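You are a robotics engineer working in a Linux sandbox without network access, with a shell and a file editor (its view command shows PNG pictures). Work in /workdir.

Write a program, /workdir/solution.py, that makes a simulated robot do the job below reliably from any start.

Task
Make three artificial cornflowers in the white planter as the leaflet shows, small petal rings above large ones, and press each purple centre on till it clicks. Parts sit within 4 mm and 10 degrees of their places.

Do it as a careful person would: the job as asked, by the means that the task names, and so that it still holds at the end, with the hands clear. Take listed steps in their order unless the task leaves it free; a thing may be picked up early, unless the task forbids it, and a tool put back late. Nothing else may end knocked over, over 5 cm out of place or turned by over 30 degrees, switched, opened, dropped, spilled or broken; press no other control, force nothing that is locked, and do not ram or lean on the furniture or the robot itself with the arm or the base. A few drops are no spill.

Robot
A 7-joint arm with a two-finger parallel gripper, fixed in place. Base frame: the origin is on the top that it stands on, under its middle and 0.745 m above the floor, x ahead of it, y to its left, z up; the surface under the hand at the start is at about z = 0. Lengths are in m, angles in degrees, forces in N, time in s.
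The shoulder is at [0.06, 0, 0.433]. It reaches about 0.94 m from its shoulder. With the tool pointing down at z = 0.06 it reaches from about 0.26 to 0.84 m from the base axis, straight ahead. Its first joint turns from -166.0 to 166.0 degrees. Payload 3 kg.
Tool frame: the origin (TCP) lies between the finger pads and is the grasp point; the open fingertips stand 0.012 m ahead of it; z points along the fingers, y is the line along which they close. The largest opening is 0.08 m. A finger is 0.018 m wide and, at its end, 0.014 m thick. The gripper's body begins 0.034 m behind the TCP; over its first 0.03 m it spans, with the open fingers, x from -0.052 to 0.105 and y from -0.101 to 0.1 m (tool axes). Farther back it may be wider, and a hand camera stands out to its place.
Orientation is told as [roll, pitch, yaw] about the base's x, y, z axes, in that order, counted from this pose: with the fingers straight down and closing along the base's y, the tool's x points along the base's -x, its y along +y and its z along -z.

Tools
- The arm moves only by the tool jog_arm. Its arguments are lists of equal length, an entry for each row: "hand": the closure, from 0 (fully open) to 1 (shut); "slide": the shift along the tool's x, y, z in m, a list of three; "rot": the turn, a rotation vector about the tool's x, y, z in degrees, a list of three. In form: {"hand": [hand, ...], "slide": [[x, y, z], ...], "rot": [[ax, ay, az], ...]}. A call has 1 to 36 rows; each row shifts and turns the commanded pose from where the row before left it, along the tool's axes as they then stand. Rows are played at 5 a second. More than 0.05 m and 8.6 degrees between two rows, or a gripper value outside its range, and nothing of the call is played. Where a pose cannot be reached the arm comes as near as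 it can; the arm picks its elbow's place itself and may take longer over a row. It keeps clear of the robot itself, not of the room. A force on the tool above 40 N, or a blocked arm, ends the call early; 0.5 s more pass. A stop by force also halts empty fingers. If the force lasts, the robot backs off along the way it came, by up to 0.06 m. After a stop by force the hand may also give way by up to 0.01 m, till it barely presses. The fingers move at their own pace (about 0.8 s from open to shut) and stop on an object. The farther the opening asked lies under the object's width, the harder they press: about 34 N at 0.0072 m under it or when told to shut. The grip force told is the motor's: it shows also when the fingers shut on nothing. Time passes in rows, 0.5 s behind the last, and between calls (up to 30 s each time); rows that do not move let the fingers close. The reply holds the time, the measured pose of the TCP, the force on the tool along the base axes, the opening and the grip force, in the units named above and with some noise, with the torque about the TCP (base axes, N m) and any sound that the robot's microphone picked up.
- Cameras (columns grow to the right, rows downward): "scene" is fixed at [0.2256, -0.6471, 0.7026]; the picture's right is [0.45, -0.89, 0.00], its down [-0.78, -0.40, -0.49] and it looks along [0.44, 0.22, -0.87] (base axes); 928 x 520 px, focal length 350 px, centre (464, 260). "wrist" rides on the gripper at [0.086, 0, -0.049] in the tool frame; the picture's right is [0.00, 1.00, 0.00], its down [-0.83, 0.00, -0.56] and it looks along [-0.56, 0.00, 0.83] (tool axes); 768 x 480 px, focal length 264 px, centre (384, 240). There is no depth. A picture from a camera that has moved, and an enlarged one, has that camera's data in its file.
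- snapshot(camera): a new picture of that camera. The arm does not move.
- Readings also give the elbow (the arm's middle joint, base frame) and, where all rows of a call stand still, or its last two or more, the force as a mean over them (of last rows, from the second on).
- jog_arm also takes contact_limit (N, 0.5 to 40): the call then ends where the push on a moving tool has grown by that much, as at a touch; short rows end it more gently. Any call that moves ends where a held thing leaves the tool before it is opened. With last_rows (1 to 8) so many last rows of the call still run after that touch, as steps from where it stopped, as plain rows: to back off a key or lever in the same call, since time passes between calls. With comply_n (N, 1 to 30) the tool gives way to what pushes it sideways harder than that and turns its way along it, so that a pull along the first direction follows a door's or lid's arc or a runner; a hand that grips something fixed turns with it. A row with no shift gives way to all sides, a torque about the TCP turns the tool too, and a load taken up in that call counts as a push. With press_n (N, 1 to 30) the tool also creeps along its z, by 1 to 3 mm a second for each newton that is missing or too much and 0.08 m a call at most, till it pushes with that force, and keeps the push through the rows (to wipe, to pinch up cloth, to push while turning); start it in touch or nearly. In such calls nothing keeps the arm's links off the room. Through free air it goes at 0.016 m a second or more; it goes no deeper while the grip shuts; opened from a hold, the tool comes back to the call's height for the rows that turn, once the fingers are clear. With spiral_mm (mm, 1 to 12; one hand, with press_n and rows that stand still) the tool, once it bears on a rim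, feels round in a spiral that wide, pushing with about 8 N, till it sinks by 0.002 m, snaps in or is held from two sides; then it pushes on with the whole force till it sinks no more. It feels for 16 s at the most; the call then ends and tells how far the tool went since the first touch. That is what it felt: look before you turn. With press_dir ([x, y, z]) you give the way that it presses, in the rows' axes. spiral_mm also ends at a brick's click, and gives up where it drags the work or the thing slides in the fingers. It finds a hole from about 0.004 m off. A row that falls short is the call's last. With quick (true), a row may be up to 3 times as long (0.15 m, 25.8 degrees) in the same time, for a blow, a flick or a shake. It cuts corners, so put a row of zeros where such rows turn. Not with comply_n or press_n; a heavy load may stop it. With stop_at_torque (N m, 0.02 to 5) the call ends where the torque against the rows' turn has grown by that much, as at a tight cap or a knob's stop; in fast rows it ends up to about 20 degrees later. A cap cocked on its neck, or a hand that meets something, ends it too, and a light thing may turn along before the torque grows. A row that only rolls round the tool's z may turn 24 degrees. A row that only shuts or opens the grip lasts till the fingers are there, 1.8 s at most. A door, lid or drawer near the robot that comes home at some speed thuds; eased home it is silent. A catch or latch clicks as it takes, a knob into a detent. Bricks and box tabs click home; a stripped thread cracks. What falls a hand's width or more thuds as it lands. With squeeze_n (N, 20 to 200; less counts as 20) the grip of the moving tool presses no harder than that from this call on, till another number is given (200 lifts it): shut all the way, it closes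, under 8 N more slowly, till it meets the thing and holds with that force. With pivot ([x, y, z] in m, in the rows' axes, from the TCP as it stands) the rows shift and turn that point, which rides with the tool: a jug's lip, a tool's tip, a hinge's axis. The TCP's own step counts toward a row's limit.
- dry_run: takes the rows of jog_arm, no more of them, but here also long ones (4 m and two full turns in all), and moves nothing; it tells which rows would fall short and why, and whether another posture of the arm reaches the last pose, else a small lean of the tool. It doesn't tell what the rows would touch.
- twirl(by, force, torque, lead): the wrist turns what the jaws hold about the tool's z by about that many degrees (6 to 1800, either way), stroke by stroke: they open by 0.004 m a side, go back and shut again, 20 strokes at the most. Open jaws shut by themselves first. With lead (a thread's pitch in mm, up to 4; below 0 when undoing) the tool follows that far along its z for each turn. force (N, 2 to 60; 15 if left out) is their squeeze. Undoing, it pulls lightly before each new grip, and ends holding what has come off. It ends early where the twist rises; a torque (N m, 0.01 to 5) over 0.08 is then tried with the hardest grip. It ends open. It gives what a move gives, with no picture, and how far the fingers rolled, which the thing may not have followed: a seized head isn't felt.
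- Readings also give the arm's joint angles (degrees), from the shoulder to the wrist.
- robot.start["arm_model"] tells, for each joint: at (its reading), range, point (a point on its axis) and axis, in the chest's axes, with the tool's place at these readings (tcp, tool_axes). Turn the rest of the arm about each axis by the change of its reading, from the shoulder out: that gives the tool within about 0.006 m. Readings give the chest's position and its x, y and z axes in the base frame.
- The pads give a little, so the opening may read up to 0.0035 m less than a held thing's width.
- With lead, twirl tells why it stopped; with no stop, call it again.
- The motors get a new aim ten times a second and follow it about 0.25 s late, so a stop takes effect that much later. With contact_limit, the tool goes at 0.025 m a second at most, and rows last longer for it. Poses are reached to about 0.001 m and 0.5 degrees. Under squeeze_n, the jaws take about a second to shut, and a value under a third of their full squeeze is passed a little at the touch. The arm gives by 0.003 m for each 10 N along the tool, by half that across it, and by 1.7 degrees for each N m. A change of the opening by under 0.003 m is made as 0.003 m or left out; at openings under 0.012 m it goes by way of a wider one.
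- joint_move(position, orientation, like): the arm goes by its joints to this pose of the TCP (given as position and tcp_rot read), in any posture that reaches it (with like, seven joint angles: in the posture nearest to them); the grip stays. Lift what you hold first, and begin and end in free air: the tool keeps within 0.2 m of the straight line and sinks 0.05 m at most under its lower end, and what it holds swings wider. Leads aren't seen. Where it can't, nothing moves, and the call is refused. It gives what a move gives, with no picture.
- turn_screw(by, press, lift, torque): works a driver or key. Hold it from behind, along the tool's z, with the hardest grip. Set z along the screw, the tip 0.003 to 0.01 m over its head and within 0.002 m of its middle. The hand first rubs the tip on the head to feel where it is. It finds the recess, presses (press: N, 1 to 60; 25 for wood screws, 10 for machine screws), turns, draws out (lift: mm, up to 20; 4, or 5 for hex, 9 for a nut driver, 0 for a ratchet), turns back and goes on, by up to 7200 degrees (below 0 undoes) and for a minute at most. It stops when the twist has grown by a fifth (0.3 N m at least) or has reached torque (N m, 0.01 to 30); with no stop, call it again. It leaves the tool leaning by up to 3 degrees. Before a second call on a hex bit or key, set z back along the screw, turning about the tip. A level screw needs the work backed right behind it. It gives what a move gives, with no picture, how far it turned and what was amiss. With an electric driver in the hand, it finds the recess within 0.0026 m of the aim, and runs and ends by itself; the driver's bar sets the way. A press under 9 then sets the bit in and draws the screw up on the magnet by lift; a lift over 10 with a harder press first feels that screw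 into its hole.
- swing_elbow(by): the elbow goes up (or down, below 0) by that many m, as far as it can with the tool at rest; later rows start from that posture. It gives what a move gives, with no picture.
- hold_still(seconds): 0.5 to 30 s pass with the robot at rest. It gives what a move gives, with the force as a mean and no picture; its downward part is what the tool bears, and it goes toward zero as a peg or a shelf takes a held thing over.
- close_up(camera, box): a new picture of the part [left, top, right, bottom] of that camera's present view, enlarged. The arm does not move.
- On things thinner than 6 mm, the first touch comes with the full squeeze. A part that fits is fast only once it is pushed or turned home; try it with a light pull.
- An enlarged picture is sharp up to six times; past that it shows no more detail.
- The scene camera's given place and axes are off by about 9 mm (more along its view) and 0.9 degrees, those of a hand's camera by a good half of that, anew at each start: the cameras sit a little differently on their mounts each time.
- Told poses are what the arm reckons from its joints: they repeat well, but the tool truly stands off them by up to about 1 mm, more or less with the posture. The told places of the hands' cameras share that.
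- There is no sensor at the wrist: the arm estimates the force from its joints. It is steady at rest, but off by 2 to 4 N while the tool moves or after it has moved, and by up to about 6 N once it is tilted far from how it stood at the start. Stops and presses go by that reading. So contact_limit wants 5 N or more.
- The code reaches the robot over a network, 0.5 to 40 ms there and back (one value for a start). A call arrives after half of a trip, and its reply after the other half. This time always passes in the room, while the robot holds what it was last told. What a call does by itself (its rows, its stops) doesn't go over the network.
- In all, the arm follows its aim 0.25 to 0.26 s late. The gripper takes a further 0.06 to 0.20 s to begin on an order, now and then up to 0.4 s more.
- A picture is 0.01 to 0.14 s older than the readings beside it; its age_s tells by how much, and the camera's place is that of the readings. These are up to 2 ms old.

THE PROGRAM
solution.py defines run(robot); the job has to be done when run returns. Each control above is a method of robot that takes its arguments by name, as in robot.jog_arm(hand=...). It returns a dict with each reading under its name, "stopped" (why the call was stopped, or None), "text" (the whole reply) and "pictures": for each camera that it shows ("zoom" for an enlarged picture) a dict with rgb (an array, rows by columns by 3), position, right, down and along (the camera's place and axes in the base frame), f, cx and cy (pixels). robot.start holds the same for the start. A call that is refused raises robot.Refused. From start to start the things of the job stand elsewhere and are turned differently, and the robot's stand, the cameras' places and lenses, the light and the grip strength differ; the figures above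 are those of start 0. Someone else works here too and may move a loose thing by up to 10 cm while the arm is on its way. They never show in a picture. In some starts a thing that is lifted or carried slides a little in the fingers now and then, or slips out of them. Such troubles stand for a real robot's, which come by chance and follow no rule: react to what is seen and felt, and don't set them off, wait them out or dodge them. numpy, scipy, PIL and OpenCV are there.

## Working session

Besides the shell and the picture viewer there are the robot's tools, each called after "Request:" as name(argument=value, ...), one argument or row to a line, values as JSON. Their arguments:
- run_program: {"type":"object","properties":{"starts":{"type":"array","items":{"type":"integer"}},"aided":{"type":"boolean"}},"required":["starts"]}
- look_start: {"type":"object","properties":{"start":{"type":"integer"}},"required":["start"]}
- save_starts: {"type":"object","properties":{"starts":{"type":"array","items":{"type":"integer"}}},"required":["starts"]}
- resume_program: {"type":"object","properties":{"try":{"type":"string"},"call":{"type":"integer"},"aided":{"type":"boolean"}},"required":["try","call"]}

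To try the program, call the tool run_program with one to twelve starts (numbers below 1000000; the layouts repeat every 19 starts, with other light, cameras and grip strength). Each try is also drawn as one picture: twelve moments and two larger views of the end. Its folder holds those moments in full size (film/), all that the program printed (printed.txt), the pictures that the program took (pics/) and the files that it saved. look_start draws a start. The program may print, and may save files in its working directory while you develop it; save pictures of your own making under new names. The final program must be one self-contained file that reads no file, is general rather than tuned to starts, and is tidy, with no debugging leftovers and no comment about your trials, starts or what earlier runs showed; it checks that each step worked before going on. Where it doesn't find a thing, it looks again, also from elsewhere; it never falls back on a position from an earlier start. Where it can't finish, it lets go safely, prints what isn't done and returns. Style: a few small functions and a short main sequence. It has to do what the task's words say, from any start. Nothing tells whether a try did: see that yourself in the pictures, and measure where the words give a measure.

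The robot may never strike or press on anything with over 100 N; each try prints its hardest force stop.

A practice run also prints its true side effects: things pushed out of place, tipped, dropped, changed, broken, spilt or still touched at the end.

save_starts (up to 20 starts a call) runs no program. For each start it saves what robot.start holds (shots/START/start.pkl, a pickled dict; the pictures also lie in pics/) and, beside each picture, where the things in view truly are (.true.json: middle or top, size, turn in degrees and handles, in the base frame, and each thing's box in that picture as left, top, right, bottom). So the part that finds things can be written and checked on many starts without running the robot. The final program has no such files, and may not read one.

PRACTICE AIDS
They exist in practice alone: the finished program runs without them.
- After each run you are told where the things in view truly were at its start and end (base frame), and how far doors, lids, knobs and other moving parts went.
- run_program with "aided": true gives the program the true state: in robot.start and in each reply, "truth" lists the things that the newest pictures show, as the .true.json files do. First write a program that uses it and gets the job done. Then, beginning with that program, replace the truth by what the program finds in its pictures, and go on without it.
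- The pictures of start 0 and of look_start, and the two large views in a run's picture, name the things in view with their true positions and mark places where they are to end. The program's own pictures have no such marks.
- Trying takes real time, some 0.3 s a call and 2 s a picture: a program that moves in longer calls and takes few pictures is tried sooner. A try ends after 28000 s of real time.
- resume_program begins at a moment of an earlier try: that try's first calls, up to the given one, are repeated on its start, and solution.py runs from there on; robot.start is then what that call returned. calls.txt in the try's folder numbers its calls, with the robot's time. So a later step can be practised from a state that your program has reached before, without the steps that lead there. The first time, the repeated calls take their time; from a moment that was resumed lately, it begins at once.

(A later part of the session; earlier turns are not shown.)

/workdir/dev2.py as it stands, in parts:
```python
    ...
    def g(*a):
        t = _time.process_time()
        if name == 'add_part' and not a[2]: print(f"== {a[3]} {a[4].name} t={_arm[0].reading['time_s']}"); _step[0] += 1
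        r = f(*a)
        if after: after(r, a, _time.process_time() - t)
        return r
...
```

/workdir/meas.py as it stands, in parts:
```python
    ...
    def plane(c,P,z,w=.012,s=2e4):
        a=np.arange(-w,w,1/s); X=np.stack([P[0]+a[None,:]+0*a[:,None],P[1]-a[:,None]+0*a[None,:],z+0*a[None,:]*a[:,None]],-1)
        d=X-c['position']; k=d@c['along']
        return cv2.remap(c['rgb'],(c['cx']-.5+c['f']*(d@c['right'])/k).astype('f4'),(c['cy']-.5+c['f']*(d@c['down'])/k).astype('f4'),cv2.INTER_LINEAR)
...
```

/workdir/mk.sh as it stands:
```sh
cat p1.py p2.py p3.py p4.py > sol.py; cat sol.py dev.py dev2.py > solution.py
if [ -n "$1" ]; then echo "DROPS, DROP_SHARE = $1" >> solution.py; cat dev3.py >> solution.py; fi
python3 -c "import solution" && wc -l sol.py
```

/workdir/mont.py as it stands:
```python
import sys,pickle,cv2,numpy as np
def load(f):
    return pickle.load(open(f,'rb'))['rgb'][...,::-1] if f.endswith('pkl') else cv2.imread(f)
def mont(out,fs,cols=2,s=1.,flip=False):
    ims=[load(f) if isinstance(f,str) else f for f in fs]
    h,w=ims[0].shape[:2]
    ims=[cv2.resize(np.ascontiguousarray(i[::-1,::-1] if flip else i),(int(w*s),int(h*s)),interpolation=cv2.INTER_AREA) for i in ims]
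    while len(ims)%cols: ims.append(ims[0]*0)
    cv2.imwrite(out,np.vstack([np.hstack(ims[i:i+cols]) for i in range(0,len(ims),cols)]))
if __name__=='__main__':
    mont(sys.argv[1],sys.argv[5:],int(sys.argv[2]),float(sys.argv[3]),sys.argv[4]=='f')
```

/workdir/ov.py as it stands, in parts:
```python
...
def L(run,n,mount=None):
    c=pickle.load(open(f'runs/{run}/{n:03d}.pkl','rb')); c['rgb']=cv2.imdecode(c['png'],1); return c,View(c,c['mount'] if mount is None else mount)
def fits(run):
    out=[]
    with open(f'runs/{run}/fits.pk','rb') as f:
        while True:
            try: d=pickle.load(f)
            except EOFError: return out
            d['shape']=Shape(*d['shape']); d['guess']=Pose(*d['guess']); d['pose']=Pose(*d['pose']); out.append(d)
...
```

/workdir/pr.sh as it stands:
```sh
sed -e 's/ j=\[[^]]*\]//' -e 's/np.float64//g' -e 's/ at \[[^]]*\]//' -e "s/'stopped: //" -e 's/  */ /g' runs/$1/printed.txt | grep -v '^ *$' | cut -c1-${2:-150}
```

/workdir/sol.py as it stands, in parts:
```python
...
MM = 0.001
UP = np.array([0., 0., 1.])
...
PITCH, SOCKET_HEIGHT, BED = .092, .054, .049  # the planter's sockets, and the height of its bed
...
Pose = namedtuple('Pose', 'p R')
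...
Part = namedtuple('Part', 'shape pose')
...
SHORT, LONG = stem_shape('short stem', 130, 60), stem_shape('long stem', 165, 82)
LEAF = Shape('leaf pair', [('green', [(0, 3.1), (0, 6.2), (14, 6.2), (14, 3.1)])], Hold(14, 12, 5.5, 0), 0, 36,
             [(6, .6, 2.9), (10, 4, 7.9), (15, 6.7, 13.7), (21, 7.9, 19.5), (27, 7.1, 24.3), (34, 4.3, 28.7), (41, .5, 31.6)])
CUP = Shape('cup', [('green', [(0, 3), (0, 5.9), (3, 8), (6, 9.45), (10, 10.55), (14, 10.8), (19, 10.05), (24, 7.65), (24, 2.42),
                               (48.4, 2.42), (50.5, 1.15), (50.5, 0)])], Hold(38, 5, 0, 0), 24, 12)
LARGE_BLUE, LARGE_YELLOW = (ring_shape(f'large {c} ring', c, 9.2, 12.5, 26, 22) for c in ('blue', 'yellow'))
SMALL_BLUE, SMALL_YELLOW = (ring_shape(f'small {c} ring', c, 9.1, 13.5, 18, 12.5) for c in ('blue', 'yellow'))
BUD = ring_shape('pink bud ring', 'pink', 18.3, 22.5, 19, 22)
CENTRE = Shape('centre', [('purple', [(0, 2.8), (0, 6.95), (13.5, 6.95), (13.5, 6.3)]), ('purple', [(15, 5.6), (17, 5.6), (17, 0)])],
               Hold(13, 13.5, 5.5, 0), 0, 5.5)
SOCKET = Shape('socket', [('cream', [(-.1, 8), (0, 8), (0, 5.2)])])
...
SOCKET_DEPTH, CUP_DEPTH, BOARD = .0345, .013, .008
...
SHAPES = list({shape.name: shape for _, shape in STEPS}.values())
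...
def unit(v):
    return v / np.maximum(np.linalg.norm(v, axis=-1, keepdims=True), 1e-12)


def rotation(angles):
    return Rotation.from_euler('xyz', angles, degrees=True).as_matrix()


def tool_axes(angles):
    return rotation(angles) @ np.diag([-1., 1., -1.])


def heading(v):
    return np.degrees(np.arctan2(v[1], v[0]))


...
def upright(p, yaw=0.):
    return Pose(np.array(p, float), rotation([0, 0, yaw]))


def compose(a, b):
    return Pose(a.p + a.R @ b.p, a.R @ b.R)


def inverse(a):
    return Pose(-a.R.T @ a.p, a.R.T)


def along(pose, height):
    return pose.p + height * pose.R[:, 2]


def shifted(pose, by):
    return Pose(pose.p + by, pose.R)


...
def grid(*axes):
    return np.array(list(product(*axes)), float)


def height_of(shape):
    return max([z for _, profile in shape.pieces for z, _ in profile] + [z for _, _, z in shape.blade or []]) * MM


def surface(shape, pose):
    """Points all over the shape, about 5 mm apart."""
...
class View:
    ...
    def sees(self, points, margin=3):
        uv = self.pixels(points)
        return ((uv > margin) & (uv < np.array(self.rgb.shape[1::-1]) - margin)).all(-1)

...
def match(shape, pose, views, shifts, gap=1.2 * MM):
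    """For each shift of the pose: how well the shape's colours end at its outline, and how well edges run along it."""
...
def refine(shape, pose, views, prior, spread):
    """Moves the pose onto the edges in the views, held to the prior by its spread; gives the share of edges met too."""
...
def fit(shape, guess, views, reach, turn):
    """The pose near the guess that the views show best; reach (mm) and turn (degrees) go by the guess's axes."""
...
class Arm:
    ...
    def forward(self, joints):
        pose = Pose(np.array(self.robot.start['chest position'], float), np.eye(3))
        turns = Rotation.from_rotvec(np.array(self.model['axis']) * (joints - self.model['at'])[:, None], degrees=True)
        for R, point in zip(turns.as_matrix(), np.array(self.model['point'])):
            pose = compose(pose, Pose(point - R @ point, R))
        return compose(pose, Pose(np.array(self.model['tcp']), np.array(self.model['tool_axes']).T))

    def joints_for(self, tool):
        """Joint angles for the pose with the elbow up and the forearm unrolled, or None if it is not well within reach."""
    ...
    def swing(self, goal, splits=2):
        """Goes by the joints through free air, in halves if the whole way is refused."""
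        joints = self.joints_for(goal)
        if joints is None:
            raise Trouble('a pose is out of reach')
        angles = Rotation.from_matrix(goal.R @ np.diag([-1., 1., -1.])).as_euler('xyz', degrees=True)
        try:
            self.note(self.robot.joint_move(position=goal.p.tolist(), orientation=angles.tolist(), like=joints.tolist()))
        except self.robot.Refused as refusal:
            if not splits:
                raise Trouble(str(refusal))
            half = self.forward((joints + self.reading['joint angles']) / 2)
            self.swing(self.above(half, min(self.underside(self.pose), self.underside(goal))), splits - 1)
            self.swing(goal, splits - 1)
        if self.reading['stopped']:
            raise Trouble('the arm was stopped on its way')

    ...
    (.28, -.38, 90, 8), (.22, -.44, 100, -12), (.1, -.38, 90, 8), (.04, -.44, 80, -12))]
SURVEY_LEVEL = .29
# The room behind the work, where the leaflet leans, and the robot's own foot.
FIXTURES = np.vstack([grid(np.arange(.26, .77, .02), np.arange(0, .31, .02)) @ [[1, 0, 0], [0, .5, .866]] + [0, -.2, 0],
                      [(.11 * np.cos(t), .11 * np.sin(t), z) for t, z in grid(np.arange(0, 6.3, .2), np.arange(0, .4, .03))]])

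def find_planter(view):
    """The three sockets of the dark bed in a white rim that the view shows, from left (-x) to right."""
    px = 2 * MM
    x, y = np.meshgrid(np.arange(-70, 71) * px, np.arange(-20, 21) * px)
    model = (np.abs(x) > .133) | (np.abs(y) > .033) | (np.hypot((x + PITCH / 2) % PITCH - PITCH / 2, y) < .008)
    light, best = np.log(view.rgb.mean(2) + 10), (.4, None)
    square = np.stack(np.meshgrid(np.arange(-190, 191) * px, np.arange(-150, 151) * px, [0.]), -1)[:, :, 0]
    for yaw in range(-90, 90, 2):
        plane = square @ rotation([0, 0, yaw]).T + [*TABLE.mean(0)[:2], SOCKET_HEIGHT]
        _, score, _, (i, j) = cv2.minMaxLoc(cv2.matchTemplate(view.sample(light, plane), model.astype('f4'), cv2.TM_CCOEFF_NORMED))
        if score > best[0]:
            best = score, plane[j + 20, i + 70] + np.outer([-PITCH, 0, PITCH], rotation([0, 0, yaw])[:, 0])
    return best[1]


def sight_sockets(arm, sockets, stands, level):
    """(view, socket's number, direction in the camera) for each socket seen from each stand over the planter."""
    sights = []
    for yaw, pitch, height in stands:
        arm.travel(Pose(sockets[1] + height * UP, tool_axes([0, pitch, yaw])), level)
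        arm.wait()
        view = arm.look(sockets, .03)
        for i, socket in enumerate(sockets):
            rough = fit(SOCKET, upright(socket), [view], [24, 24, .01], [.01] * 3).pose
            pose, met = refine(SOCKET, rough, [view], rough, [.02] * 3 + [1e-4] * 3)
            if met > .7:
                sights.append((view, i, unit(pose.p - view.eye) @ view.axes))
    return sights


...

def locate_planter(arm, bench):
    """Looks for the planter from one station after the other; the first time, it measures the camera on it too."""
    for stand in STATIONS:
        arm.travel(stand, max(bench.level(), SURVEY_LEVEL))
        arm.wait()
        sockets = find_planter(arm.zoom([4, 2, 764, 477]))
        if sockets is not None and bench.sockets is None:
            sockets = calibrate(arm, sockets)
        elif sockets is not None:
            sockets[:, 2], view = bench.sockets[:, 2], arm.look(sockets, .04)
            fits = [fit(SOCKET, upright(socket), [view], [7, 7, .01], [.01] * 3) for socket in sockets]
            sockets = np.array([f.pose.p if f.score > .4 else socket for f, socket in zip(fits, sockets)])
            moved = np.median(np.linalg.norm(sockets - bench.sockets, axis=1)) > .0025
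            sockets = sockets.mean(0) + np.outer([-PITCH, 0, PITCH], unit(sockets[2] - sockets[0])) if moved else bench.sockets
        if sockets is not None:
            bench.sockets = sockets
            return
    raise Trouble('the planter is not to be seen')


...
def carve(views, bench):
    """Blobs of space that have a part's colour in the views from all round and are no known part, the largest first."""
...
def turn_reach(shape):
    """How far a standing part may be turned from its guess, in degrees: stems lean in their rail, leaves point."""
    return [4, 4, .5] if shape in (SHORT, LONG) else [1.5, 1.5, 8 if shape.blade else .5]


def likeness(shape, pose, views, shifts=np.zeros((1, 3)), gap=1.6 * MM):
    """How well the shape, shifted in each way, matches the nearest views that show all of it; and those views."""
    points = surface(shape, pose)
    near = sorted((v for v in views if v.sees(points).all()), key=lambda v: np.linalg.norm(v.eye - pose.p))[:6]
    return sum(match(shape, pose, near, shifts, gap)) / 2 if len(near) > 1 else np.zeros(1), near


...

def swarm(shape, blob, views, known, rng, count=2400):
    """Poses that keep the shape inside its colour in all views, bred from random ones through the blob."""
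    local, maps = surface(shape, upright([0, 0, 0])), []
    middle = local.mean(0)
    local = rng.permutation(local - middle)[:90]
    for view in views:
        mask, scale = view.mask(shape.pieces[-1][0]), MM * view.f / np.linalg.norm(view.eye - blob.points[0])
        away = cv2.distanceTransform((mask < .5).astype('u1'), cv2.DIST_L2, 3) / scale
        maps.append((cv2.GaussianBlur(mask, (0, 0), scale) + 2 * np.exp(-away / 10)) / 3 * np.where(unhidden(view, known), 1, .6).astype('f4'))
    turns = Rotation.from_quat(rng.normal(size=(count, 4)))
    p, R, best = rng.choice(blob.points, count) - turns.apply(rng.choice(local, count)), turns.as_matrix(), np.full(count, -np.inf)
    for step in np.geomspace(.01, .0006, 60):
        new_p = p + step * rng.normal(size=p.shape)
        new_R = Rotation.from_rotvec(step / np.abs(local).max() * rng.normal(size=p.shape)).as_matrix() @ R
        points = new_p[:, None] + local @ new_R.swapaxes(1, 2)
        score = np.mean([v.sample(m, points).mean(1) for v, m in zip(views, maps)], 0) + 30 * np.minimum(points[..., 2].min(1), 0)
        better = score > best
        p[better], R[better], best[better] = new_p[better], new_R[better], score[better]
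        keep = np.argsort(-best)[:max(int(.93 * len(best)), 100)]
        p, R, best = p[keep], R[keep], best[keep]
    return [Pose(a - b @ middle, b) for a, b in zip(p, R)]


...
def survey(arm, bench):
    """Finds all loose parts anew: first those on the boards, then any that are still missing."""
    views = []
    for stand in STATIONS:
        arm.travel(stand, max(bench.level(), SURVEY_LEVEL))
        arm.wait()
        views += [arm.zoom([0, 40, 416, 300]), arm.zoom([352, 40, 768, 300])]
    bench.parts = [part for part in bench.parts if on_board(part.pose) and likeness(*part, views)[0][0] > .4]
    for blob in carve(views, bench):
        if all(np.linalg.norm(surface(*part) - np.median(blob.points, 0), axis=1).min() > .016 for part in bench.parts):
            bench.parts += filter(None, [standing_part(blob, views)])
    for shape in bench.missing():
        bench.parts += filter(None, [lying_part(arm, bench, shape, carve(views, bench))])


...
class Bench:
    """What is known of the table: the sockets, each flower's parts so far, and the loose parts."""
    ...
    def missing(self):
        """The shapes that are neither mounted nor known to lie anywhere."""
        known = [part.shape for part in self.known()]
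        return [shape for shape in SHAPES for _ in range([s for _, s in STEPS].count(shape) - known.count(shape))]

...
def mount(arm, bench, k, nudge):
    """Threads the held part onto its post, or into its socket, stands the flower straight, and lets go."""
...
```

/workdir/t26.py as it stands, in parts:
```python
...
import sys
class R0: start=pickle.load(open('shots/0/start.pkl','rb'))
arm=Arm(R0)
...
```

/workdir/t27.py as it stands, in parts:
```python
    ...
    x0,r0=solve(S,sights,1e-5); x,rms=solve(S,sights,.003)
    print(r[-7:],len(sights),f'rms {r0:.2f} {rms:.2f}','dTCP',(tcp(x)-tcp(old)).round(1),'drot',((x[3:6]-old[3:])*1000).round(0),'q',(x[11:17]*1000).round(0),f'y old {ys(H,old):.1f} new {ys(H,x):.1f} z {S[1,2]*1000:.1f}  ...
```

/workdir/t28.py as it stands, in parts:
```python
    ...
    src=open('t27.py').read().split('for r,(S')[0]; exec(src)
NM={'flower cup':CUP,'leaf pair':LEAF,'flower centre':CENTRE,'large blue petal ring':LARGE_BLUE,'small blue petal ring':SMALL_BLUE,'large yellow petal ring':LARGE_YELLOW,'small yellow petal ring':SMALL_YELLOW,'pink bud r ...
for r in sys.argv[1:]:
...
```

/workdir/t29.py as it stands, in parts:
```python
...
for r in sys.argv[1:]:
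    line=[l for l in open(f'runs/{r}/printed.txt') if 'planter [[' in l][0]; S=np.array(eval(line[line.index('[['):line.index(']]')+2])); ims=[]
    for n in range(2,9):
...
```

View /workdir/v/a.png

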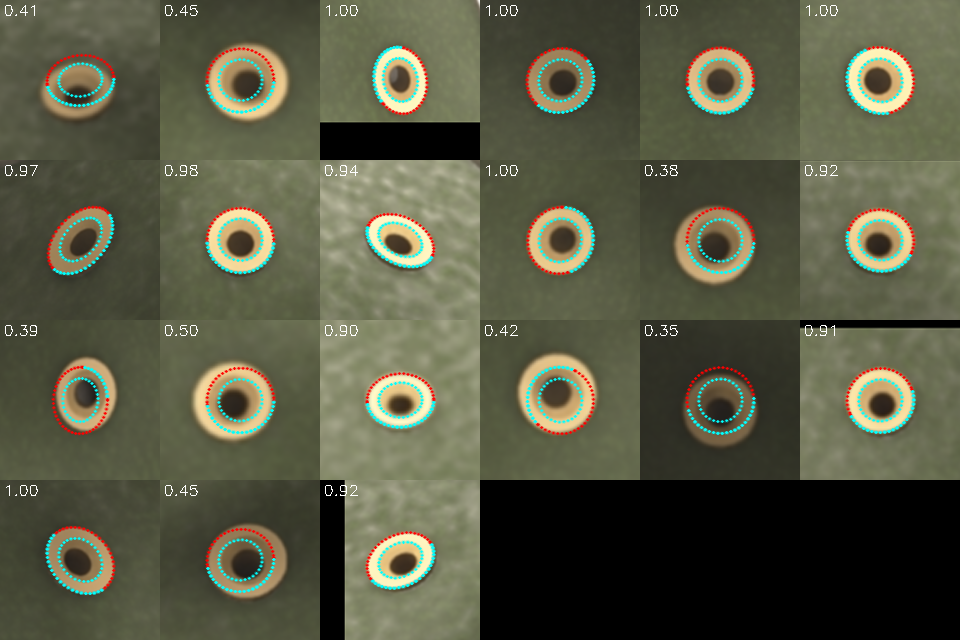

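```bash
cd /workdir; cp p?.py bak/; python3 - <<'E'
s=open('p3.py').read()
a=s.index('def sight_sockets'); b=s.index('def locate_planter')
s=s[:a]+'''def row_of(middle, direction):
    return middle + np.outer([-PITCH, 0, PITCH], unit(direction))


def sight_sockets(arm, sockets):
    """For each stand over the planter: the camera's pose, the joints, which sockets it sees and in which directions."""
    for yaw, pitch, height in SIGHTS:
        arm.travel(Pose(sockets[1] + height * UP, tool_axes([0, pitch, yaw])), .185)
        arm.wait()
        view, rays = arm.look(sockets, .03), {}
        for i, socket in enumerate(sockets):
            guesses = [upright(socket + nearer * unit(view.eye - socket)) for nearer in (-.016, 0, .016)]
            rough = [fit(SOCKET, guess, [view], [24, 24, .01], [.01] * 3).pose for guess in guesses]
            pose, met = max((refine(SOCKET, r, [view], r, [.02] * 3 + [1e-4] * 3) for r in rough), key=lambda r: r[1])
            if met > .7:
                rays[i] = unit(pose.p - view.eye) @ view.axes
        yield Pose(view.eye, view.axes), np.array(arm.reading['joint angles']), list(rays), np.reshape(list(rays.values()), (-1, 3))


def calibrate(arm, sockets):
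    """Measures how the camera sits on the hand, and the sockets with it; None if the pictures disagree."""
    arm.mount = np.zeros(6)
    sights = list(sight_sockets(arm, sockets))

    def miss(row, mount, joint_errors=np.zeros(7)):
        gaps, mounting = [], Pose(mount[:3], Rotation.from_rotvec(mount[3:]).as_matrix())
        for camera, joints, seen, rays in sights:
            error = compose(arm.forward(joints + np.degrees(joint_errors)), inverse(arm.forward(joints)))
            camera = compose(error, compose(camera, mounting))
            gaps.append(np.cross(rays @ camera.R.T, row_of(row[:3], row[3:])[seen] - camera.p).ravel() / MM)
        return np.r_[np.concatenate(gaps), mount * np.repeat([25, 15], 3), 50 * joint_errors, np.linalg.norm(row[3:]) - 1]
    options, row = dict(x_scale=MM, loss='soft_l1', f_scale=.2), np.r_[sockets[1], unit(sockets[2] - sockets[0])]
    solved = least_squares(lambda x: miss(x[:6], x[6:12], x[12:]), np.r_[row, np.zeros(13)], **options)
    if sum(len(seen) for _, _, seen, _ in sights) >= 12 and np.sort(np.abs(solved.fun))[-3] < .8:
        arm.mount = solved.x[6:12]
        row = least_squares(miss, row, args=(arm.mount,), **options).x
        return row_of(row[:3], row[3:] * [1, 1, 0])


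'''+s[b:]
s=s.replace("plane[j + 20, i + 70] + np.outer([-PITCH, 0, PITCH], rotation([0, 0, yaw])[:, 0])","row_of(plane[j + 20, i + 70], rotation([0, 0, yaw])[:, 0])")
s=s.replace("sockets.mean(0) + np.outer([-PITCH, 0, PITCH], unit(sockets[2] - sockets[0])) if moved","row_of(sockets.mean(0), sockets[2] - sockets[0]) if moved")
s=s.replace("SURVEY_LEVEL = .29\n","SURVEY_LEVEL = .29\n# The hand's yaw, pitch and height over the planter for measuring the camera.\nSIGHTS = [(135, 0, .15), (80, 25, .2), (40, -20, .16), (10, 25, .15), (-30, 0, .2), (-60, 30, .15), (-100, 0, .15)]\n")
a=s.index('def likeness'); b=s.index('def swarm')
s=s[:a]+'''def likeness(shape, pose, views, reach=0, gap=1.6 * MM):
    """How well the shape matches the nearest views that show all of it, each of which may be a little out; at which
    shift of up to reach steps it does so; and those views."""
    points, steps = surface(shape, pose), np.arange(-reach - 1, reach + 2) * 1.6 * MM
    near = sorted((v for v in views if v.sees(points).all()), key=lambda v: np.linalg.norm(v.eye - pose.p))[:6]
    if len(near) < 2:
        return 0, pose, near
    shifts = grid(steps, steps, [0])
    scores = np.array([sum(match(shape, pose, [view], shifts, gap)) / 2 for view in near]).reshape(-1, len(steps), len(steps))
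    score = (.3 * scores + .7 * ndimage.maximum_filter(scores, (1, 3, 3))).mean(0)
    return score.max(), shifted(pose, shifts[score.argmax()]), near


def standing_part(blob, views):
    """The part that stands upright on its board where the blob is, or None."""
    middle, found = np.median(blob.points, 0), [(.43, None)]
    yaw = heading(np.linalg.svd(blob.points[:, :2] - middle[:2], full_matrices=False)[2][0])
    for shape in (s for s in SHAPES if s.pieces[-1][0] == blob.colour):
        score, pose, near = likeness(shape, upright([*middle[:2], BOARD], yaw), views, 9, 2 * MM)
        if score > .25:
            pose = refine(shape, pose, near, pose, [.002, .002, .0003, *np.radians(turn_reach(shape)) / 2])[0]
            found.append((likeness(shape, pose, near)[0] * (1.08 if shape is LONG else 1), Part(shape, pose)))
    return max(found, key=lambda f: f[0])[1]


'''+s[b:]
s=s.replace("likeness(*part, views)[0][0] > .4]","likeness(*part, views)[0] > .43]")
open('p3.py','w').write(s)
E
bash mk.sh
cat > t30.py <<'E'
# offline: calibration and first survey from saved pictures
from ov import *
import sol,sys,time
class R0: start=pickle.load(open('shots/0/start.pkl','rb'))
NM={'flower cup':CUP,'leaf pair':LEAF,'flower centre':CENTRE,'large blue petal ring':LARGE_BLUE,'small blue petal ring':SMALL_BLUE,'large yellow petal ring':LARGE_YELLOW,'small yellow petal ring':SMALL_YELLOW,'pink bud ring':BUD,'short flower stem':SHORT,'long flower stem':LONG}
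class A(Arm):
    def travel(s,*a): s.n+=1; s.c,s.v=L(s.r,s.n,np.zeros(6)); s.reading={'joint angles':s.joints_for(Pose(np.array(s.c['p']),tool_axes(s.c['e'])))}
    def wait(s): pass
    def look(s,*a): return s.v
for r in sys.argv[1:]:
    r=r.replace('runs/',''); arm=A(R0); arm.r,arm.n=r,1; t0=time.time()
    S=calibrate(arm,find_planter(L(r,1)[1])); t1=time.time()
    line=[l for l in open(f'runs/{r}/printed.txt') if 'planter [[' in l][0]; S0=np.array(eval(line[line.index('[['):line.index(']]')+2]))
    if S is None: print(r,'FAILED'); continue
    C=[L(r,n,arm.mount) for n in range(9,27)]; V=[c[1] for c in C]; b=Bench(); b.sockets=S; out=[]; rej=[]
    T={tuple(t['centre']):NM[t['name']] for c in C for t in c[0]['truth'] or [] if t['name'] in NM}
    for blob in carve(V,b):
        if all(np.linalg.norm(surface(*part) - np.median(blob.points, 0), axis=1).min() > .016 for part in b.parts):
            p=standing_part(blob,V)
            if p: b.parts.append(p); out.append(round(float(likeness(*p,V)[0]),2))
            else: rej.append(len(blob.points))
    err=max([min(np.linalg.norm((along(p.pose,height_of(p.shape)/2)-t)[:2]) for p in b.parts if p.shape is sh) for t,sh in T.items() if any(p.shape is sh for p in b.parts)] or [0])
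    print(r,f'{t1-t0:.0f}s {time.time()-t1:.0f}s dS',np.abs(S-S0).max(0).round(4)*1000,f'z {S[1,2]*1000:.1f}',len(b.parts),[s.name for s in b.missing()],sorted(out)[:4],f'err {err*1000:.1f}',rej,flush=True)
E
(python3 t30.py runs/021* runs/017* runs/015_start3[0235] > a.txt 2>&1 &); python3 t30.py runs/016* runs/015_start2* runs/015_start3[14] > b.txt 2>&1; sleep 45; cat a.txt b.txt
```

```text
1185 sol.py
021_start44 5s 13s dS [0.2 0.3 0.1] z 54.3 17 [] [0.54, 0.55, 0.57, 0.58] err 1.8 [4397, 22, 16]
021_start45 5s 12s dS [0.1 0.2 0.2] z 54.2 17 [] [0.55, 0.56, 0.57, 0.58] err 2.8 [3648, 33]
021_start46 5s 12s dS [0.5 0.1 1.2] z 55.0 17 [] [0.56, 0.59, 0.59, 0.61] err 1.4 [3900]
021_start47 5s 12s dS [0.2 0.1 0.3] z 54.7 17 [] [0.56, 0.57, 0.57, 0.58] err 1.7 [3797]
021_start48 5s 11s dS [0.2 0.8 2.2] z 55.0 17 [] [0.5, 0.5, 0.5, 0.55] err 4.2 [2021, 17]
021_start49 5s 13s dS [0.7 0.1 1.8] z 54.6 17 [] [0.57, 0.57, 0.57, 0.58] err 1.9 [6222, 41]
017_start23 5s 12s dS [0.4 0.1 0.8] z 54.9 17 [] [0.52, 0.57, 0.58, 0.59] err 1.8 []
017_start25 5s 13s dS [0.2 0.2 0.7] z 54.8 17 [] [0.51, 0.58, 0.59, 0.6] err 2.5 [269, 15]
017_start26 6s 13s dS [0.4 0.1 1.2] z 54.5 17 [] [0.54, 0.56, 0.56, 0.58] err 1.7 [3269]
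017_start27 6s 14s dS [0.4 0.1 0.8] z 54.6 17 [] [0.6, 0.6, 0.6, 0.62] err 1.1 [5603]
017_start31 5s 14s dS [0.6 0.3 0.9] z 54.9 17 [] [0.49, 0.52, 0.54, 0.55] err 1.6 []
017_start34 5s 13s dS [0.1 0.3 0.2] z 53.8 17 [] [0.56, 0.57, 0.6, 0.6] err 2.3 [4664]
015_start30 5s 15s dS [0.1 0.  0.4] z 54.7 17 [] [0.58, 0.61, 0.61, 0.61] err 1.5 [7454]
015_start32 6s 14s dS [0.2 0.1 0.4] z 55.0 17 [] [0.56, 0.57, 0.58, 0.59] err 1.7 [3798]
015_start33 6s 14s dS [0.1 0.1 0.1] z 54.7 17 [] [0.53, 0.56, 0.58, 0.59] err 1.1 [3499, 23, 18]
015_start35 5s 13s dS [0.3 0.1 0.3] z 54.6 17 [] [0.58, 0.58, 0.6, 0.6] err 1.3 [5815, 15]
016_start36 5s 13s dS [0.1 0.3 0.5] z 54.8 17 [] [0.56, 0.56, 0.6, 0.6] err 1.4 [8113]
016_start37 5s 13s dS [0.1 0.2 0.5] z 54.0 17 [] [0.56, 0.59, 0.6, 0.61] err 2.1 [2656, 40, 15]
016_start38 5s 13s dS [0.6 0.2 1.3] z 54.3 17 [] [0.5, 0.55, 0.59, 0.59] err 2.9 [904, 46, 27, 26]
016_start39 5s 12s dS [0.3 0.2 0.8] z 54.6 17 [] [0.58, 0.6, 0.6, 0.6] err 1.7 [7006]
016_start40 5s 12s dS [0.4 0.1 1.1] z 55.1 17 [] [0.57, 0.58, 0.59, 0.59] err 1.6 [5247, 16]
016_start41 5s 12s dS [0.3 0.2 0.1] z 54.8 17 [] [0.58, 0.58, 0.59, 0.59] err 1.7 [6091]
016_start42 5s 12s dS [0.4 0.1 0.8] z 54.6 17 [] [0.57, 0.57, 0.6, 0.6] err 1.8 [5066]
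016_start43 5s 13s dS [0.4 0.1 1.1] z 55.2 17 [] [0.51, 0.53, 0.55, 0.56] err 2.8 [3366]
015_start23 6s 14s dS [0.4 0.1 0.8] z 55.0 17 [] [0.49, 0.55, 0.56, 0.58] err 2.2 []
015_start25 6s 14s dS [0.6 0.7 1.5] z 55.0 17 [] [0.51, 0.58, 0.59, 0.6] err 2.9 [286]
015_start26 6s 14s dS [0.4 0.1 0.9] z 54.7 17 [] [0.54, 0.57, 0.57, 0.58] err 2.1 [3104]
015_start27 5s 13s dS [0.  0.  0.1] z 54.8 17 [] [0.59, 0.6, 0.61, 0.61] err 1.3 [5643]
015_start31 6s 14s dS [0.4 0.2 0.5] z 55.2 17 [] [0.48, 0.52, 0.53, 0.54] err 1.8 []
015_start34 5s 14s dS [0.  0.  0.4] z 54.1 17 [] [0.55, 0.57, 0.59, 0.59] err 3.3 [4677]
```

```bash
cd /workdir; bash pr.sh 021_start45 190 | grep -v planter | sed -n '/== 0 large blue/,$p' | grep -v -E "^ (got|put)|fit pin" | cut -c1-190 | head -70
```

```text
== 0 large blue ring t=787.9
 fit large blue ring [132, 133] d=[ 0. 0.4 -1. ] tilt=0.5 s=0.66 c=0.40
 fit large blue ring [134] d=[-0.1 0.6 -0.6] tilt=1.4 s=0.54 c=0.33
 fit large blue ring [137] d=[ 0.3 0. -0.3] tilt=1.2 s=0.59 c=0.36
 fit large blue ring [138] d=[ 0.3 0.1 -0.3] tilt=0.4 s=0.54 c=0.31
 fit large blue ring [139, 140] d=[ 0.2 0.1 -0.7] tilt=0.6 s=0.62 c=0.38
== 1 large yellow ring t=856.1
 fit large yellow ring [141, 142] d=[ 0.1 0.3 -0.9] tilt=0.5 s=0.68 c=0.40
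 fit large yellow ring [143] d=[ 0.5 -0.3 0.4] tilt=0.4 s=0.56 c=0.38
 fit large yellow ring [146] d=[ 0.6 0.6 -0.3] tilt=0.2 s=0.57 c=0.36
 fit large yellow ring [147] d=[ 0.3 -0.4 -0.3] tilt=0.4 s=0.51 c=0.30
 fit large yellow ring [148, 149] d=[ 0.2 -0.1 -0.5] tilt=0.3 s=0.57 c=0.37
== 2 pink bud ring t=923.6
 DEV drop at t=958.1 p=[0.6459, -0.349, 0.1431] r=[-0.1, -0.8, 15.2] w=0.0397 
 ! t=959.4 p=[0.6461, -0.3493, 0.1434] r=[-0.1, -0.8, 15.2] w=0.0647 ['heard: thud']
Adding the pink bud ring to flower 3: dev drop.
 lying 11s pink bud ring 380 [174, 175, 176, 177, 178] mid=[ 0.6712 -0.3701 0.0187] tilt=56 s=0.61 true [([0.67, -0.37, 0.02], 57)]
 survey 27s 6 missing [] [('pink bud ring', [0.666, -0.362, 0.012])]
== 0 small blue ring t=1124.3
 fit small blue ring [188, 189] d=[-0. -0.3 0.6] tilt=0.2 s=0.47 c=0.33
 fit small blue ring [190] d=[0.2 2.1 6.2] tilt=1.3 s=0.36 c=0.24
 fit small blue ring [193] d=[ 0.7 -0.1 -0.2] tilt=1.1 s=0.38 c=0.23
 ! t=1180.8 p=[0.3401, -0.3255, 0.203] r=[0.2, -10.7, -45.8] w=0.0371 ['stopped in row 4: F']
 ! t=1185.2 p=[0.339, -0.3257, 0.2027] r=[0.0, -10.7, -45.8] w=0.0371 ['stopped in row 3: F']
 fit small blue ring [194] d=[ 0.5 0.1 -0. ] tilt=1.2 s=0.38 c=0.26
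Adding the small blue ring to flower 1: the small blue ring did not go on.
 fit small blue ring [197] d=[-0.2 -0.2 -0.1] tilt=1.4 s=0.37 c=0.25
 fit small blue ring [200] d=[ 0.2 -0.1 -0.4] tilt=2.2 s=0.38 c=0.23
 ! t=1216.1 p=[0.3373, -0.3243, 0.2028] r=[0.1, -13.6, -46.2] w=0.0371 ['stopped in row 4: F']
 ! t=1220.7 p=[0.3363, -0.3234, 0.203] r=[0.4, -13.7, -46.0] w=0.0371 ['stopped in row 4: F']
 fit small blue ring [201] d=[0. 0.1 0. ] tilt=1.3 s=0.40 c=0.23
Adding the small blue ring to flower 1: the small blue ring did not go on.
 ! t=1227.5 p=[0.3687, -0.3402, 0.3218] r=[0.2, -4.8, -0.8] w=0.0215 ['heard: thud', the held thing left the tool']
Adding the small blue ring to flower 1: the small blue ring slipped out of the fingers.
 fit small blue ring [204, 205] d=[-1.4 0.4 -9.8] tilt=1.2 s=0.57 c=0.30
 lying 12s small blue ring 616 [224, 225, 226, 227, 228, 229] mid=[ 0.3951 -0.3216 0.0458] tilt=36 s=0.27 true [([0.394, -0.331, 0.061], 180)]
 survey 26s 4 missing ['small blue ring'] []
Adding the small blue ring to flower 1: no small blue ring is to be seen.
 fit small blue ring [232, 233] d=[-1.6 0.1 -9.5] tilt=1.3 s=0.55 c=0.29
 lying 12s small blue ring 620 [252, 253, 254, 255, 256, 257] mid=[ 0.395 -0.3227 0.0485] tilt=34 s=0.28 true [([0.394, -0.331, 0.061], 180)]
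 survey 29s 4 missing ['small blue ring'] []
Adding the small blue ring to flower 1: no small blue ring is to be seen.
Not done: Adding the small blue ring to flower 1, and what depends on it.
== 1 small yellow ring t=1420.1
 fit small yellow ring [258, 259] d=[-0.2 -0.1 -0.5] tilt=0.5 s=0.72 c=0.43
 DEV drop at t=1456.1 p=[0.7271, -0.3371, 0.0681] r=[0.0, -8.3, -27.9] w=0.0386 
Adding the small yellow ring to flower 2: dev drop.
 fit small yellow ring [262, 263] d=[ 0.1 -0.2 -9.9] tilt=0.4 s=0.54 c=0.25
 lying 11s small blue ring 625 [282, 283, 284, 285, 286, 287] mid=[ 0.3952 -0.3219 0.0472] tilt=34 s=0.27 true [([0.394, -0.331, 0.061], 180)]
 lying 8s small yellow ring 325 [288, 289, 290, 291] mid=[ 0.721 -0.342 0.0166] tilt=43 s=0.73 true [([0.719, -0.342, 0.018], 44)]
 survey 42s 4 missing ['small blue ring'] [('small yellow ring', [0.724, -0.338, 0.012])]
 fit small yellow ring [292, 293] d=[-0.4 0.4 -0.4] tilt=43.0 s=0.74 c=0.53
 fit small yellow ring [294] d=[1.6 1.3 0.9] tilt=4.7 s=0.75 c=0.59
 fit small yellow ring [297] d=[ 0.6 -0.5 0.1] tilt=2.6 s=0.75 c=0.56
 fit small yellow ring [298] d=[ 0.6 0.1 -0.2] tilt=2.4 s=0.76 c=0.58
 fit small yellow ring [299, 300] d=[ 0.1 1. -1.1] tilt=0.5 s=0.63 c=0.38
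== 1 centre t=1653.2
 fit centre [301, 302] d=[-0.3 0.3 0.2] tilt=0.5 s=0.61 c=0.56
 DEV drop at t=1686.9 p=[0.6318, -0.4357, 0.0837] r=[0.2, -0.6, 0.3] w=0.0133 
Adding the centre to flower 2: dev drop.
 fit centre [305, 306] d=[ 2.1 -7. -5.2] tilt=1.0 s=0.31 c=0.00
 lying 13s small blue ring 624 [325, 326, 327, 328, 329, 330] mid=[ 0.4039 -0.3261 0.0443] tilt=43 s=0.28 true [([0.394, -0.331, 0.061], 180)]
 survey 30s 3 missing ['small blue ring'] []
 fit centre [331, 332] d=[-4.3 0.7 0.7] tilt=0.8 s=0.42 c=0.29
 fit centre [333] d=[ 0. -0. 7.2] tilt=0.3 s=0.32 c=0.09
 fit centre [336] d=[ 0.1 -0.3 -9.2] tilt=0.4 s=0.32 c=0.09
 fit centre [337] d=[ -0.1 -0.1 -15.2] tilt=0.1 s=0.32 c=-0.01
 fit centre [338, 339] d=[ 8.3 -1.1 -0.3] tilt=1.2 s=0.43 c=0.27
 ! t=1860.0 p=[0.4429, -0.3264, 0.2388] r=[-0.3, -0.2, 0.2] w=0.0 ['stopped in row 14: F']
 ! t=1867.7 p=[0.4419, -0.3268, 0.2383] r=[-0.2, -0.6, 0.1] w=0.0 ['stopped in row 15: F']
```

```bash
cd /workdir; cat > t31.py <<'E'
from ov import *
import sys,collections
D=collections.defaultdict(list)
for r in sorted(sum([glob.glob(f'runs/{p}*') for p in sys.argv[1:]],[])):
    r=r[5:]
    try: F=fits(r)
    except Exception: continue
    for d in F:
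        if len(d['n'])==2:
            e=d['guess'].R.T@(d['pose'].p-d['guess'].p)*1000
            D[(tuple(d['reach']),d['shape'].name)].append((round(float(d['score']),2),r[1:3]+'_'+r[9:],d['n'][0],int(np.hypot(*e[:2])),round(float(e[2]))))
for k in sorted(D):
    v=sorted(D[k]); print(k,len(v),'med',v[len(v)//2][0],' '.join(f'{s}:{r}#{n}({a},{z})' for s,r,n,a,z in [x for x in v if x[0]<.56 and abs(x[4])<=4][:9]))
E
python3 t31.py 015 016 017 021
```

```text
((5, 5, 5), 'cup') 6 med 0.43 0.39:17_31#279(0,-2) 0.41:17_31#250(0,-1) 0.42:17_31#221(0,-1) 0.43:17_31#136(0,-1) 0.45:17_31#165(0,-1)
((5, 5, 5), 'leaf pair') 7 med 0.74 
((5, 5, 5), 'long stem') 1 med 0.52 0.52:16_40#105(1,0)
((5, 5, 5), 'pink bud ring') 2 med 0.69 
((5, 5, 5), 'small yellow ring') 1 med 0.74 
((9, 9, 6), 'centre') 58 med 0.57 0.3:21_49#291(2,4) 0.32:17_25#225(6,-3) 0.32:17_25#313(7,-2) 0.33:17_25#269(6,-2) 0.33:17_25#291(6,-3) 0.43:21_45#338(8,0) 0.49:17_26#248(0,0) 0.51:15_35#160(0,1) 0.53:17_23#173(0,2)
((9, 9, 6), 'cup') 60 med 0.79 0.11:21_44#205(11,-2) 0.13:21_44#173(11,-3) 0.14:16_37#99(10,-4) 0.17:17_25#107(10,-4) 0.2:17_31#225(11,-3) 0.23:16_37#165(11,-4) 0.23:17_31#196(10,-4) 0.26:21_45#85(11,-4)
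((9, 9, 6), 'large blue ring') 13 med 0.62 
((9, 9, 6), 'large yellow ring') 17 med 0.56 0.34:21_44#257(9,-2) 0.5:21_44#288(0,0) 0.54:15_25#124(0,1) 0.54:17_25#152(0,0) 0.54:21_47#279(0,-1) 0.55:16_37#210(0,-1) 0.55:17_23#128(0,0) 0.55:17_26#128(0,-2)
((9, 9, 6), 'leaf pair') 75 med 0.53 0.21:21_48#756(4,3) 0.21:21_48#807(3,2) 0.21:21_48#858(3,2) 0.21:21_48#921(4,2) 0.29:16_42#218(0,-1) 0.3:16_42#98(1,-1) 0.3:16_42#138(1,-1) 0.3:16_42#178(1,0) 0.3:17_34#131(3,1)
((9, 9, 6), 'pink bud ring') 22 med 0.61 0.29:15_26#155(8,-2) 0.3:16_37#328(4,2) 0.31:16_37#300(4,2) 0.32:16_37#216(4,1) 0.32:16_37#244(4,2) 0.32:16_37#272(3,2) 0.33:21_45#154(3,3) 0.34:15_26#133(10,-2) 0.36:21_49#208(11,0)
((9, 9, 6), 'small blue ring') 12 med 0.66 
((9, 9, 6), 'small yellow ring') 16 med 0.58 0.53:17_25#179(0,0) 0.54:15_25#151(0,0)
((9, 9, 6), 'stem tip') 95 med 0.91 0.01:21_46#40(6,2) 0.01:21_46#124(5,2) 0.02:21_46#68(7,1) 0.02:21_46#96(6,2) 0.02:21_46#152(10,3) 0.02:21_46#180(6,2) 0.03:21_47#67(7,2) 0.03:21_47#121(7,1) 0.03:21_48#369(6,2)
((10, 10, 2), 'centre') 41 med 0.6 0.42:21_45#331(4,1) 0.54:21_47#290(0,0) 0.55:15_35#162(1,0) 0.55:21_44#317(0,1)
((10, 10, 2), 'cup') 52 med 0.81 
((10, 10, 2), 'large blue ring') 13 med 0.68 
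((10, 10, 2), 'large yellow ring') 17 med 0.68 
((10, 10, 2), 'leaf pair') 53 med 0.79 
((10, 10, 2), 'long stem') 27 med 0.67 
((10, 10, 2), 'pink bud ring') 15 med 0.66 
((10, 10, 2), 'short stem') 47 med 0.64 
((10, 10, 2), 'small blue ring') 11 med 0.7 0.47:21_45#188(0,1)
((10, 10, 2), 'small yellow ring') 15 med 0.68 0.54:17_25#172(1,0)
((12, 12, 3), 'pin') 109 med 0.69 0.54:21_45#371(5,0)
((12, 12, 3), 'socket') 68 med 0.96 
((12, 12, 3), 'stem tip') 99 med 0.79 
```

```bash
cd /workdir; cat > t32.py <<'E'
from ov import *
import sys,collections
v=[]
for r in sorted(sum([glob.glob(f'runs/{p}*') for p in sys.argv[1:]],[])):
    r=r[5:]
    try: F=fits(r)
    except Exception: continue
    for d in F:
        if tuple(d['reach'])==(9,9,6) and d['shape'].name=='leaf pair':
            e=d['guess'].R.T@(d['pose'].p-d['guess'].p)*1000; c,vw=L(r,d['n'][0]); g=d['guess']
            T=[t for t in c['truth'] or [] if 'leaf' in t['name']]; t=min(T,key=lambda t:np.linalg.norm(t['centre']-along(g,.016))) if T else None
            v.append((round(float(d['score']),2),r,d['n'][0],e.round(1).tolist(),t and ((t['centre']-along(g,.016))*1000).round().tolist(),t and round((t['yaw']-heading(g.R[:,0])+90)%180-90)))
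for x in sorted(v)[:36]: print(*x)
E
python3 t32.py 015 016 017 021
```

```text
0.21 021_start48 756 [-2.9, 2.8, 2.8] [-161.0, 91.0, 1.0] 44
0.21 021_start48 807 [-2.8, 2.6, 2.5] [-161.0, 91.0, 1.0] 44
0.21 021_start48 858 [-2.8, 2.8, 2.4] [-161.0, 91.0, 1.0] 44
0.21 021_start48 921 [-2.3, 3.3, 1.8] [-161.0, 91.0, 1.0] 44
0.28 016_start42 58 [1.2, 1.4, -4.8] [-123.0, -7.0, -59.0] -10
0.29 016_start42 218 [-0.3, 0.7, -1.1] [-123.0, -7.0, -59.0] -10
0.29 021_start48 752 [-0.5, -2.5, 7.1] [-0.0, -1.0, 1.0] 54
0.3 016_start42 98 [0.4, 1.3, -1.1] [-123.0, -7.0, -59.0] -10
0.3 016_start42 138 [0.4, 1.1, -1.5] [-123.0, -7.0, -59.0] -10
0.3 016_start42 178 [-0.0, 1.1, -0.1] [-123.0, -7.0, -59.0] -10
0.3 017_start34 131 [-2.6, 2.8, 1.4] [-89.0, 10.0, 23.0] -50
0.31 017_start34 101 [0.6, 0.9, -1.8] [-89.0, 10.0, 23.0] -50
0.31 017_start34 191 [-2.1, 4.0, 0.8] [-89.0, 10.0, 23.0] -50
0.31 017_start34 221 [-2.4, 3.2, 3.2] [-89.0, 10.0, 23.0] -50
0.31 021_start48 672 [-0.4, -1.9, 1.1] [-1.0, -1.0, 1.0] 56
0.32 017_start34 76 [-1.9, 5.0, 0.8] [-89.0, 10.0, 23.0] -50
0.32 017_start34 251 [-1.4, 5.9, 0.6] [-89.0, 10.0, 23.0] -50
0.32 021_start48 609 [-0.3, -2.0, 1.0] [-1.0, -1.0, 1.0] 56
0.33 017_start34 161 [-1.3, 5.9, 4.5] [-89.0, 10.0, 23.0] -50
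0.33 021_start48 605 [-0.2, -1.6, 0.2] [-1.0, -1.0, 1.0] 56
0.37 017_start23 70 [0.7, 0.0, -1.4] [0.0, -1.0, 0.0] 14
0.37 017_start25 70 [0.4, -0.2, -1.7] [-0.0, 0.0, 0.0] 15
0.37 017_start31 61 [0.4, 0.2, -2.6] [-1.0, 0.0, -1.0] -16
0.37 017_start31 74 [1.3, 0.8, -3.5] [-1.0, 0.0, -1.0] 15
0.38 017_start26 70 [0.3, 0.3, -1.7] [-1.0, 1.0, -1.0] -16
0.38 017_start26 79 [1.8, 0.4, -3.4] [-1.0, 1.0, -1.0] 16
0.39 017_start31 78 [0.1, 0.5, -1.0] [-1.0, 0.0, -1.0] 15
0.4 017_start23 61 [-0.4, 0.1, 0.3] [-0.0, -1.0, 0.0] -16
0.4 017_start25 61 [-0.2, 0.1, -0.4] [-0.0, 0.0, 0.0] -17
0.4 017_start27 61 [-0.2, -0.0, -1.0] [-0.0, 0.0, -1.0] 14
0.41 017_start27 79 [0.0, 0.2, -1.0] [-0.0, 0.0, -1.0] -16
0.41 017_start31 65 [0.1, 0.1, -1.0] [-1.0, 0.0, -1.0] -16
0.42 017_start34 61 [0.4, 0.4, -0.8] [1.0, 1.0, 0.0] 14
0.43 017_start26 83 [0.8, 0.0, -1.3] [-1.0, 1.0, -1.0] 16
0.47 017_start23 74 [0.4, -0.9, 1.4] [0.0, -1.0, 0.0] 14
0.52 015_start26 70 [-0.1, -0.3, -0.7] [-1.0, 0.0, 0.0] -1
```

```bash
cd /workdir; bash pr.sh 021_start46 200 | grep -v planter | grep -B6 -A3 "out of reach" | head -40; bash pr.sh 021_start47 200 | grep -v -E "planter" | sed -n '1,30p' | cut -c1-170
```

```text
Adding the short stem to flower 1: there is no room for the hand.
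 fit stem tip [180, 181] d=[-2.8 5.6 2.1] tilt=0.5 s=0.02 c=0.00
 lying 8s short stem 1319 [200, 201, 202] mid=[ 0.1605 -0.3247 0.017 ] tilt=86 s=0.69 true [([0.161, -0.326, 0.018], 85), ([0.06, -0.245, 0.073], 0)]
 lying 7s leaf pair 323 [203, 204, 205] mid=[ 0.1791 -0.3192 0.0224] tilt=43 s=0.75 true [([0.079, -0.315, 0.024], 0), ([0.179, -0.32, 0.024], 43), ([0.135, -0.371, 0.024], 0)]
 survey 37s 16 missing [] [('short stem', [0.202, -0.275, 0.012]), ('leaf pair', [0.189, -0.315, 0.011])]
 grab [ 0.166 -0.314 0.024] [ 0.25 0.07 -0.97] 0.033
Adding the short stem to flower 1: a pose is out of reach.
Adding the short stem to flower 1: a pose is out of reach.
Adding the short stem to flower 1: a pose is out of reach.
Not done: Adding the short stem to flower 1, and what depends on it.
mem 382
Traceback (most recent call last):
--
 arm.travel(tool, bench.level())
 ~~~~~~~~~~^^^^^^^^^^^^^^^^^^^^^
 File "solution.py", line 456, in travel
 self.swing(goal)
 ~~~~~~~~~~^^^^^^
 File "solution.py", line 420, in swing
 raise Trouble('a pose is out of reach')
<run_path>.Trouble: a pose is out of reach
 survey 18s 17 missing [] []
== 1 long stem t=64.6
 fit long stem [27, 28] d=[-0.8 0.6 0.4] tilt=2.5 s=0.66 c=0.68
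 got 1s t=108.0 p=[0.2045, -0.2497, 0.1756] r=[-3.0, -35.6, 123.7] w=0.0054 
 fit long stem [29] d=[-0.2 0.7 0.6] tilt=0.4 s=0.68 c=0.57
 fit socket [30, 31] d=[ 0.5 -0.6 0. ] tilt=0.0 s=0.95 c=0.94
 fit long stem [32] d=[-0.8 -0.1 -0. ] tilt=0.7 s=0.73 c=0.67
 ! t=140.6 p=[0.4208, -0.3097, 0.1572] r=[0.3, -36.3, 135.6] w=0.0054 ['stopped in row 27: F']
 fit long stem [33] d=[ 0.5 -0.3 -0.4] tilt=0.7 s=0.62 c=0.56
 put 2s t=145.6 p=[0.4305, -0.319, 0.1776] r=[0.3, -36.3, 135.6] w=0.0174 
 fit stem tip [34, 35] d=[-0.9 -0.2 -0.8] tilt=0.2 s=0.93 c=1.00
== 2 short stem t=150.6
 fit short stem [36, 37] d=[0.6 0.4 0.2] tilt=0.2 s=0.63 c=0.66
 got 1s t=177.7 p=[0.1337, -0.2452, 0.1403] r=[-0.4, -34.7, 108.9] w=0.0053 
 DEV drop at t=182.6 p=[0.3031, -0.2861, 0.1871] r=[-0.3, -34.8, 124.1] w=0.0053 
Adding the short stem to flower 3: dev drop.
 fit stem tip [40, 41] d=[4.2 6.1 1.3] tilt=0.7 s=0.04 c=0.00
 lying 15s short stem 332 [60, 61, 62, 63, 64] mid=[ 0.352 -0.2272 0.0051] tilt=90 s=0.82 true [([0.353, -0.227, 0.005], 90), ([0.06, -0.245, 0.073], 0)]
 survey 32s 16 missing [] [('short stem', [0.287, -0.225, 0.005])]
Adding the short stem to flower 3: there is no room for the hand.
 fit stem tip [67, 68] d=[-1.7 7.5 2.2] tilt=0.2 s=0.03 c=0.00
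 lying 14s short stem 332 [87, 88, 89, 90, 91] mid=[ 0.352 -0.2271 0.005 ] tilt=90 s=0.81 true [([0.353, -0.227, 0.005], 90), ([0.06, -0.245, 0.073], 0)]
 survey 33s 16 missing [] [('short stem', [0.287, -0.224, 0.005])]
Adding the short stem to flower 3: there is no room for the hand.
 fit stem tip [94, 95] d=[-0.1 7.9 2.6] tilt=0.1 s=0.04 c=0.00
 lying 17s short stem 332 [114, 115, 116, 117, 118] mid=[ 0.352 -0.2272 0.0051] tilt=90 s=0.82 true [([0.353, -0.227, 0.005], 90), ([0.06, -0.245, 0.073], 0)]
 survey 36s 16 missing [] [('short stem', [0.287, -0.225, 0.005])]
Adding the short stem to flower 3: there is no room for the hand.
 fit stem tip [121, 122] d=[4.3 6.1 1.5] tilt=0.4 s=0.03 c=0.00
 lying 11s short stem 332 [141, 142, 143, 144, 145] mid=[ 0.352 -0.2271 0.0051] tilt=90 s=0.81 true [([0.353, -0.227, 0.005], 90), ([0.06, -0.245, 0.073], 0)]
```

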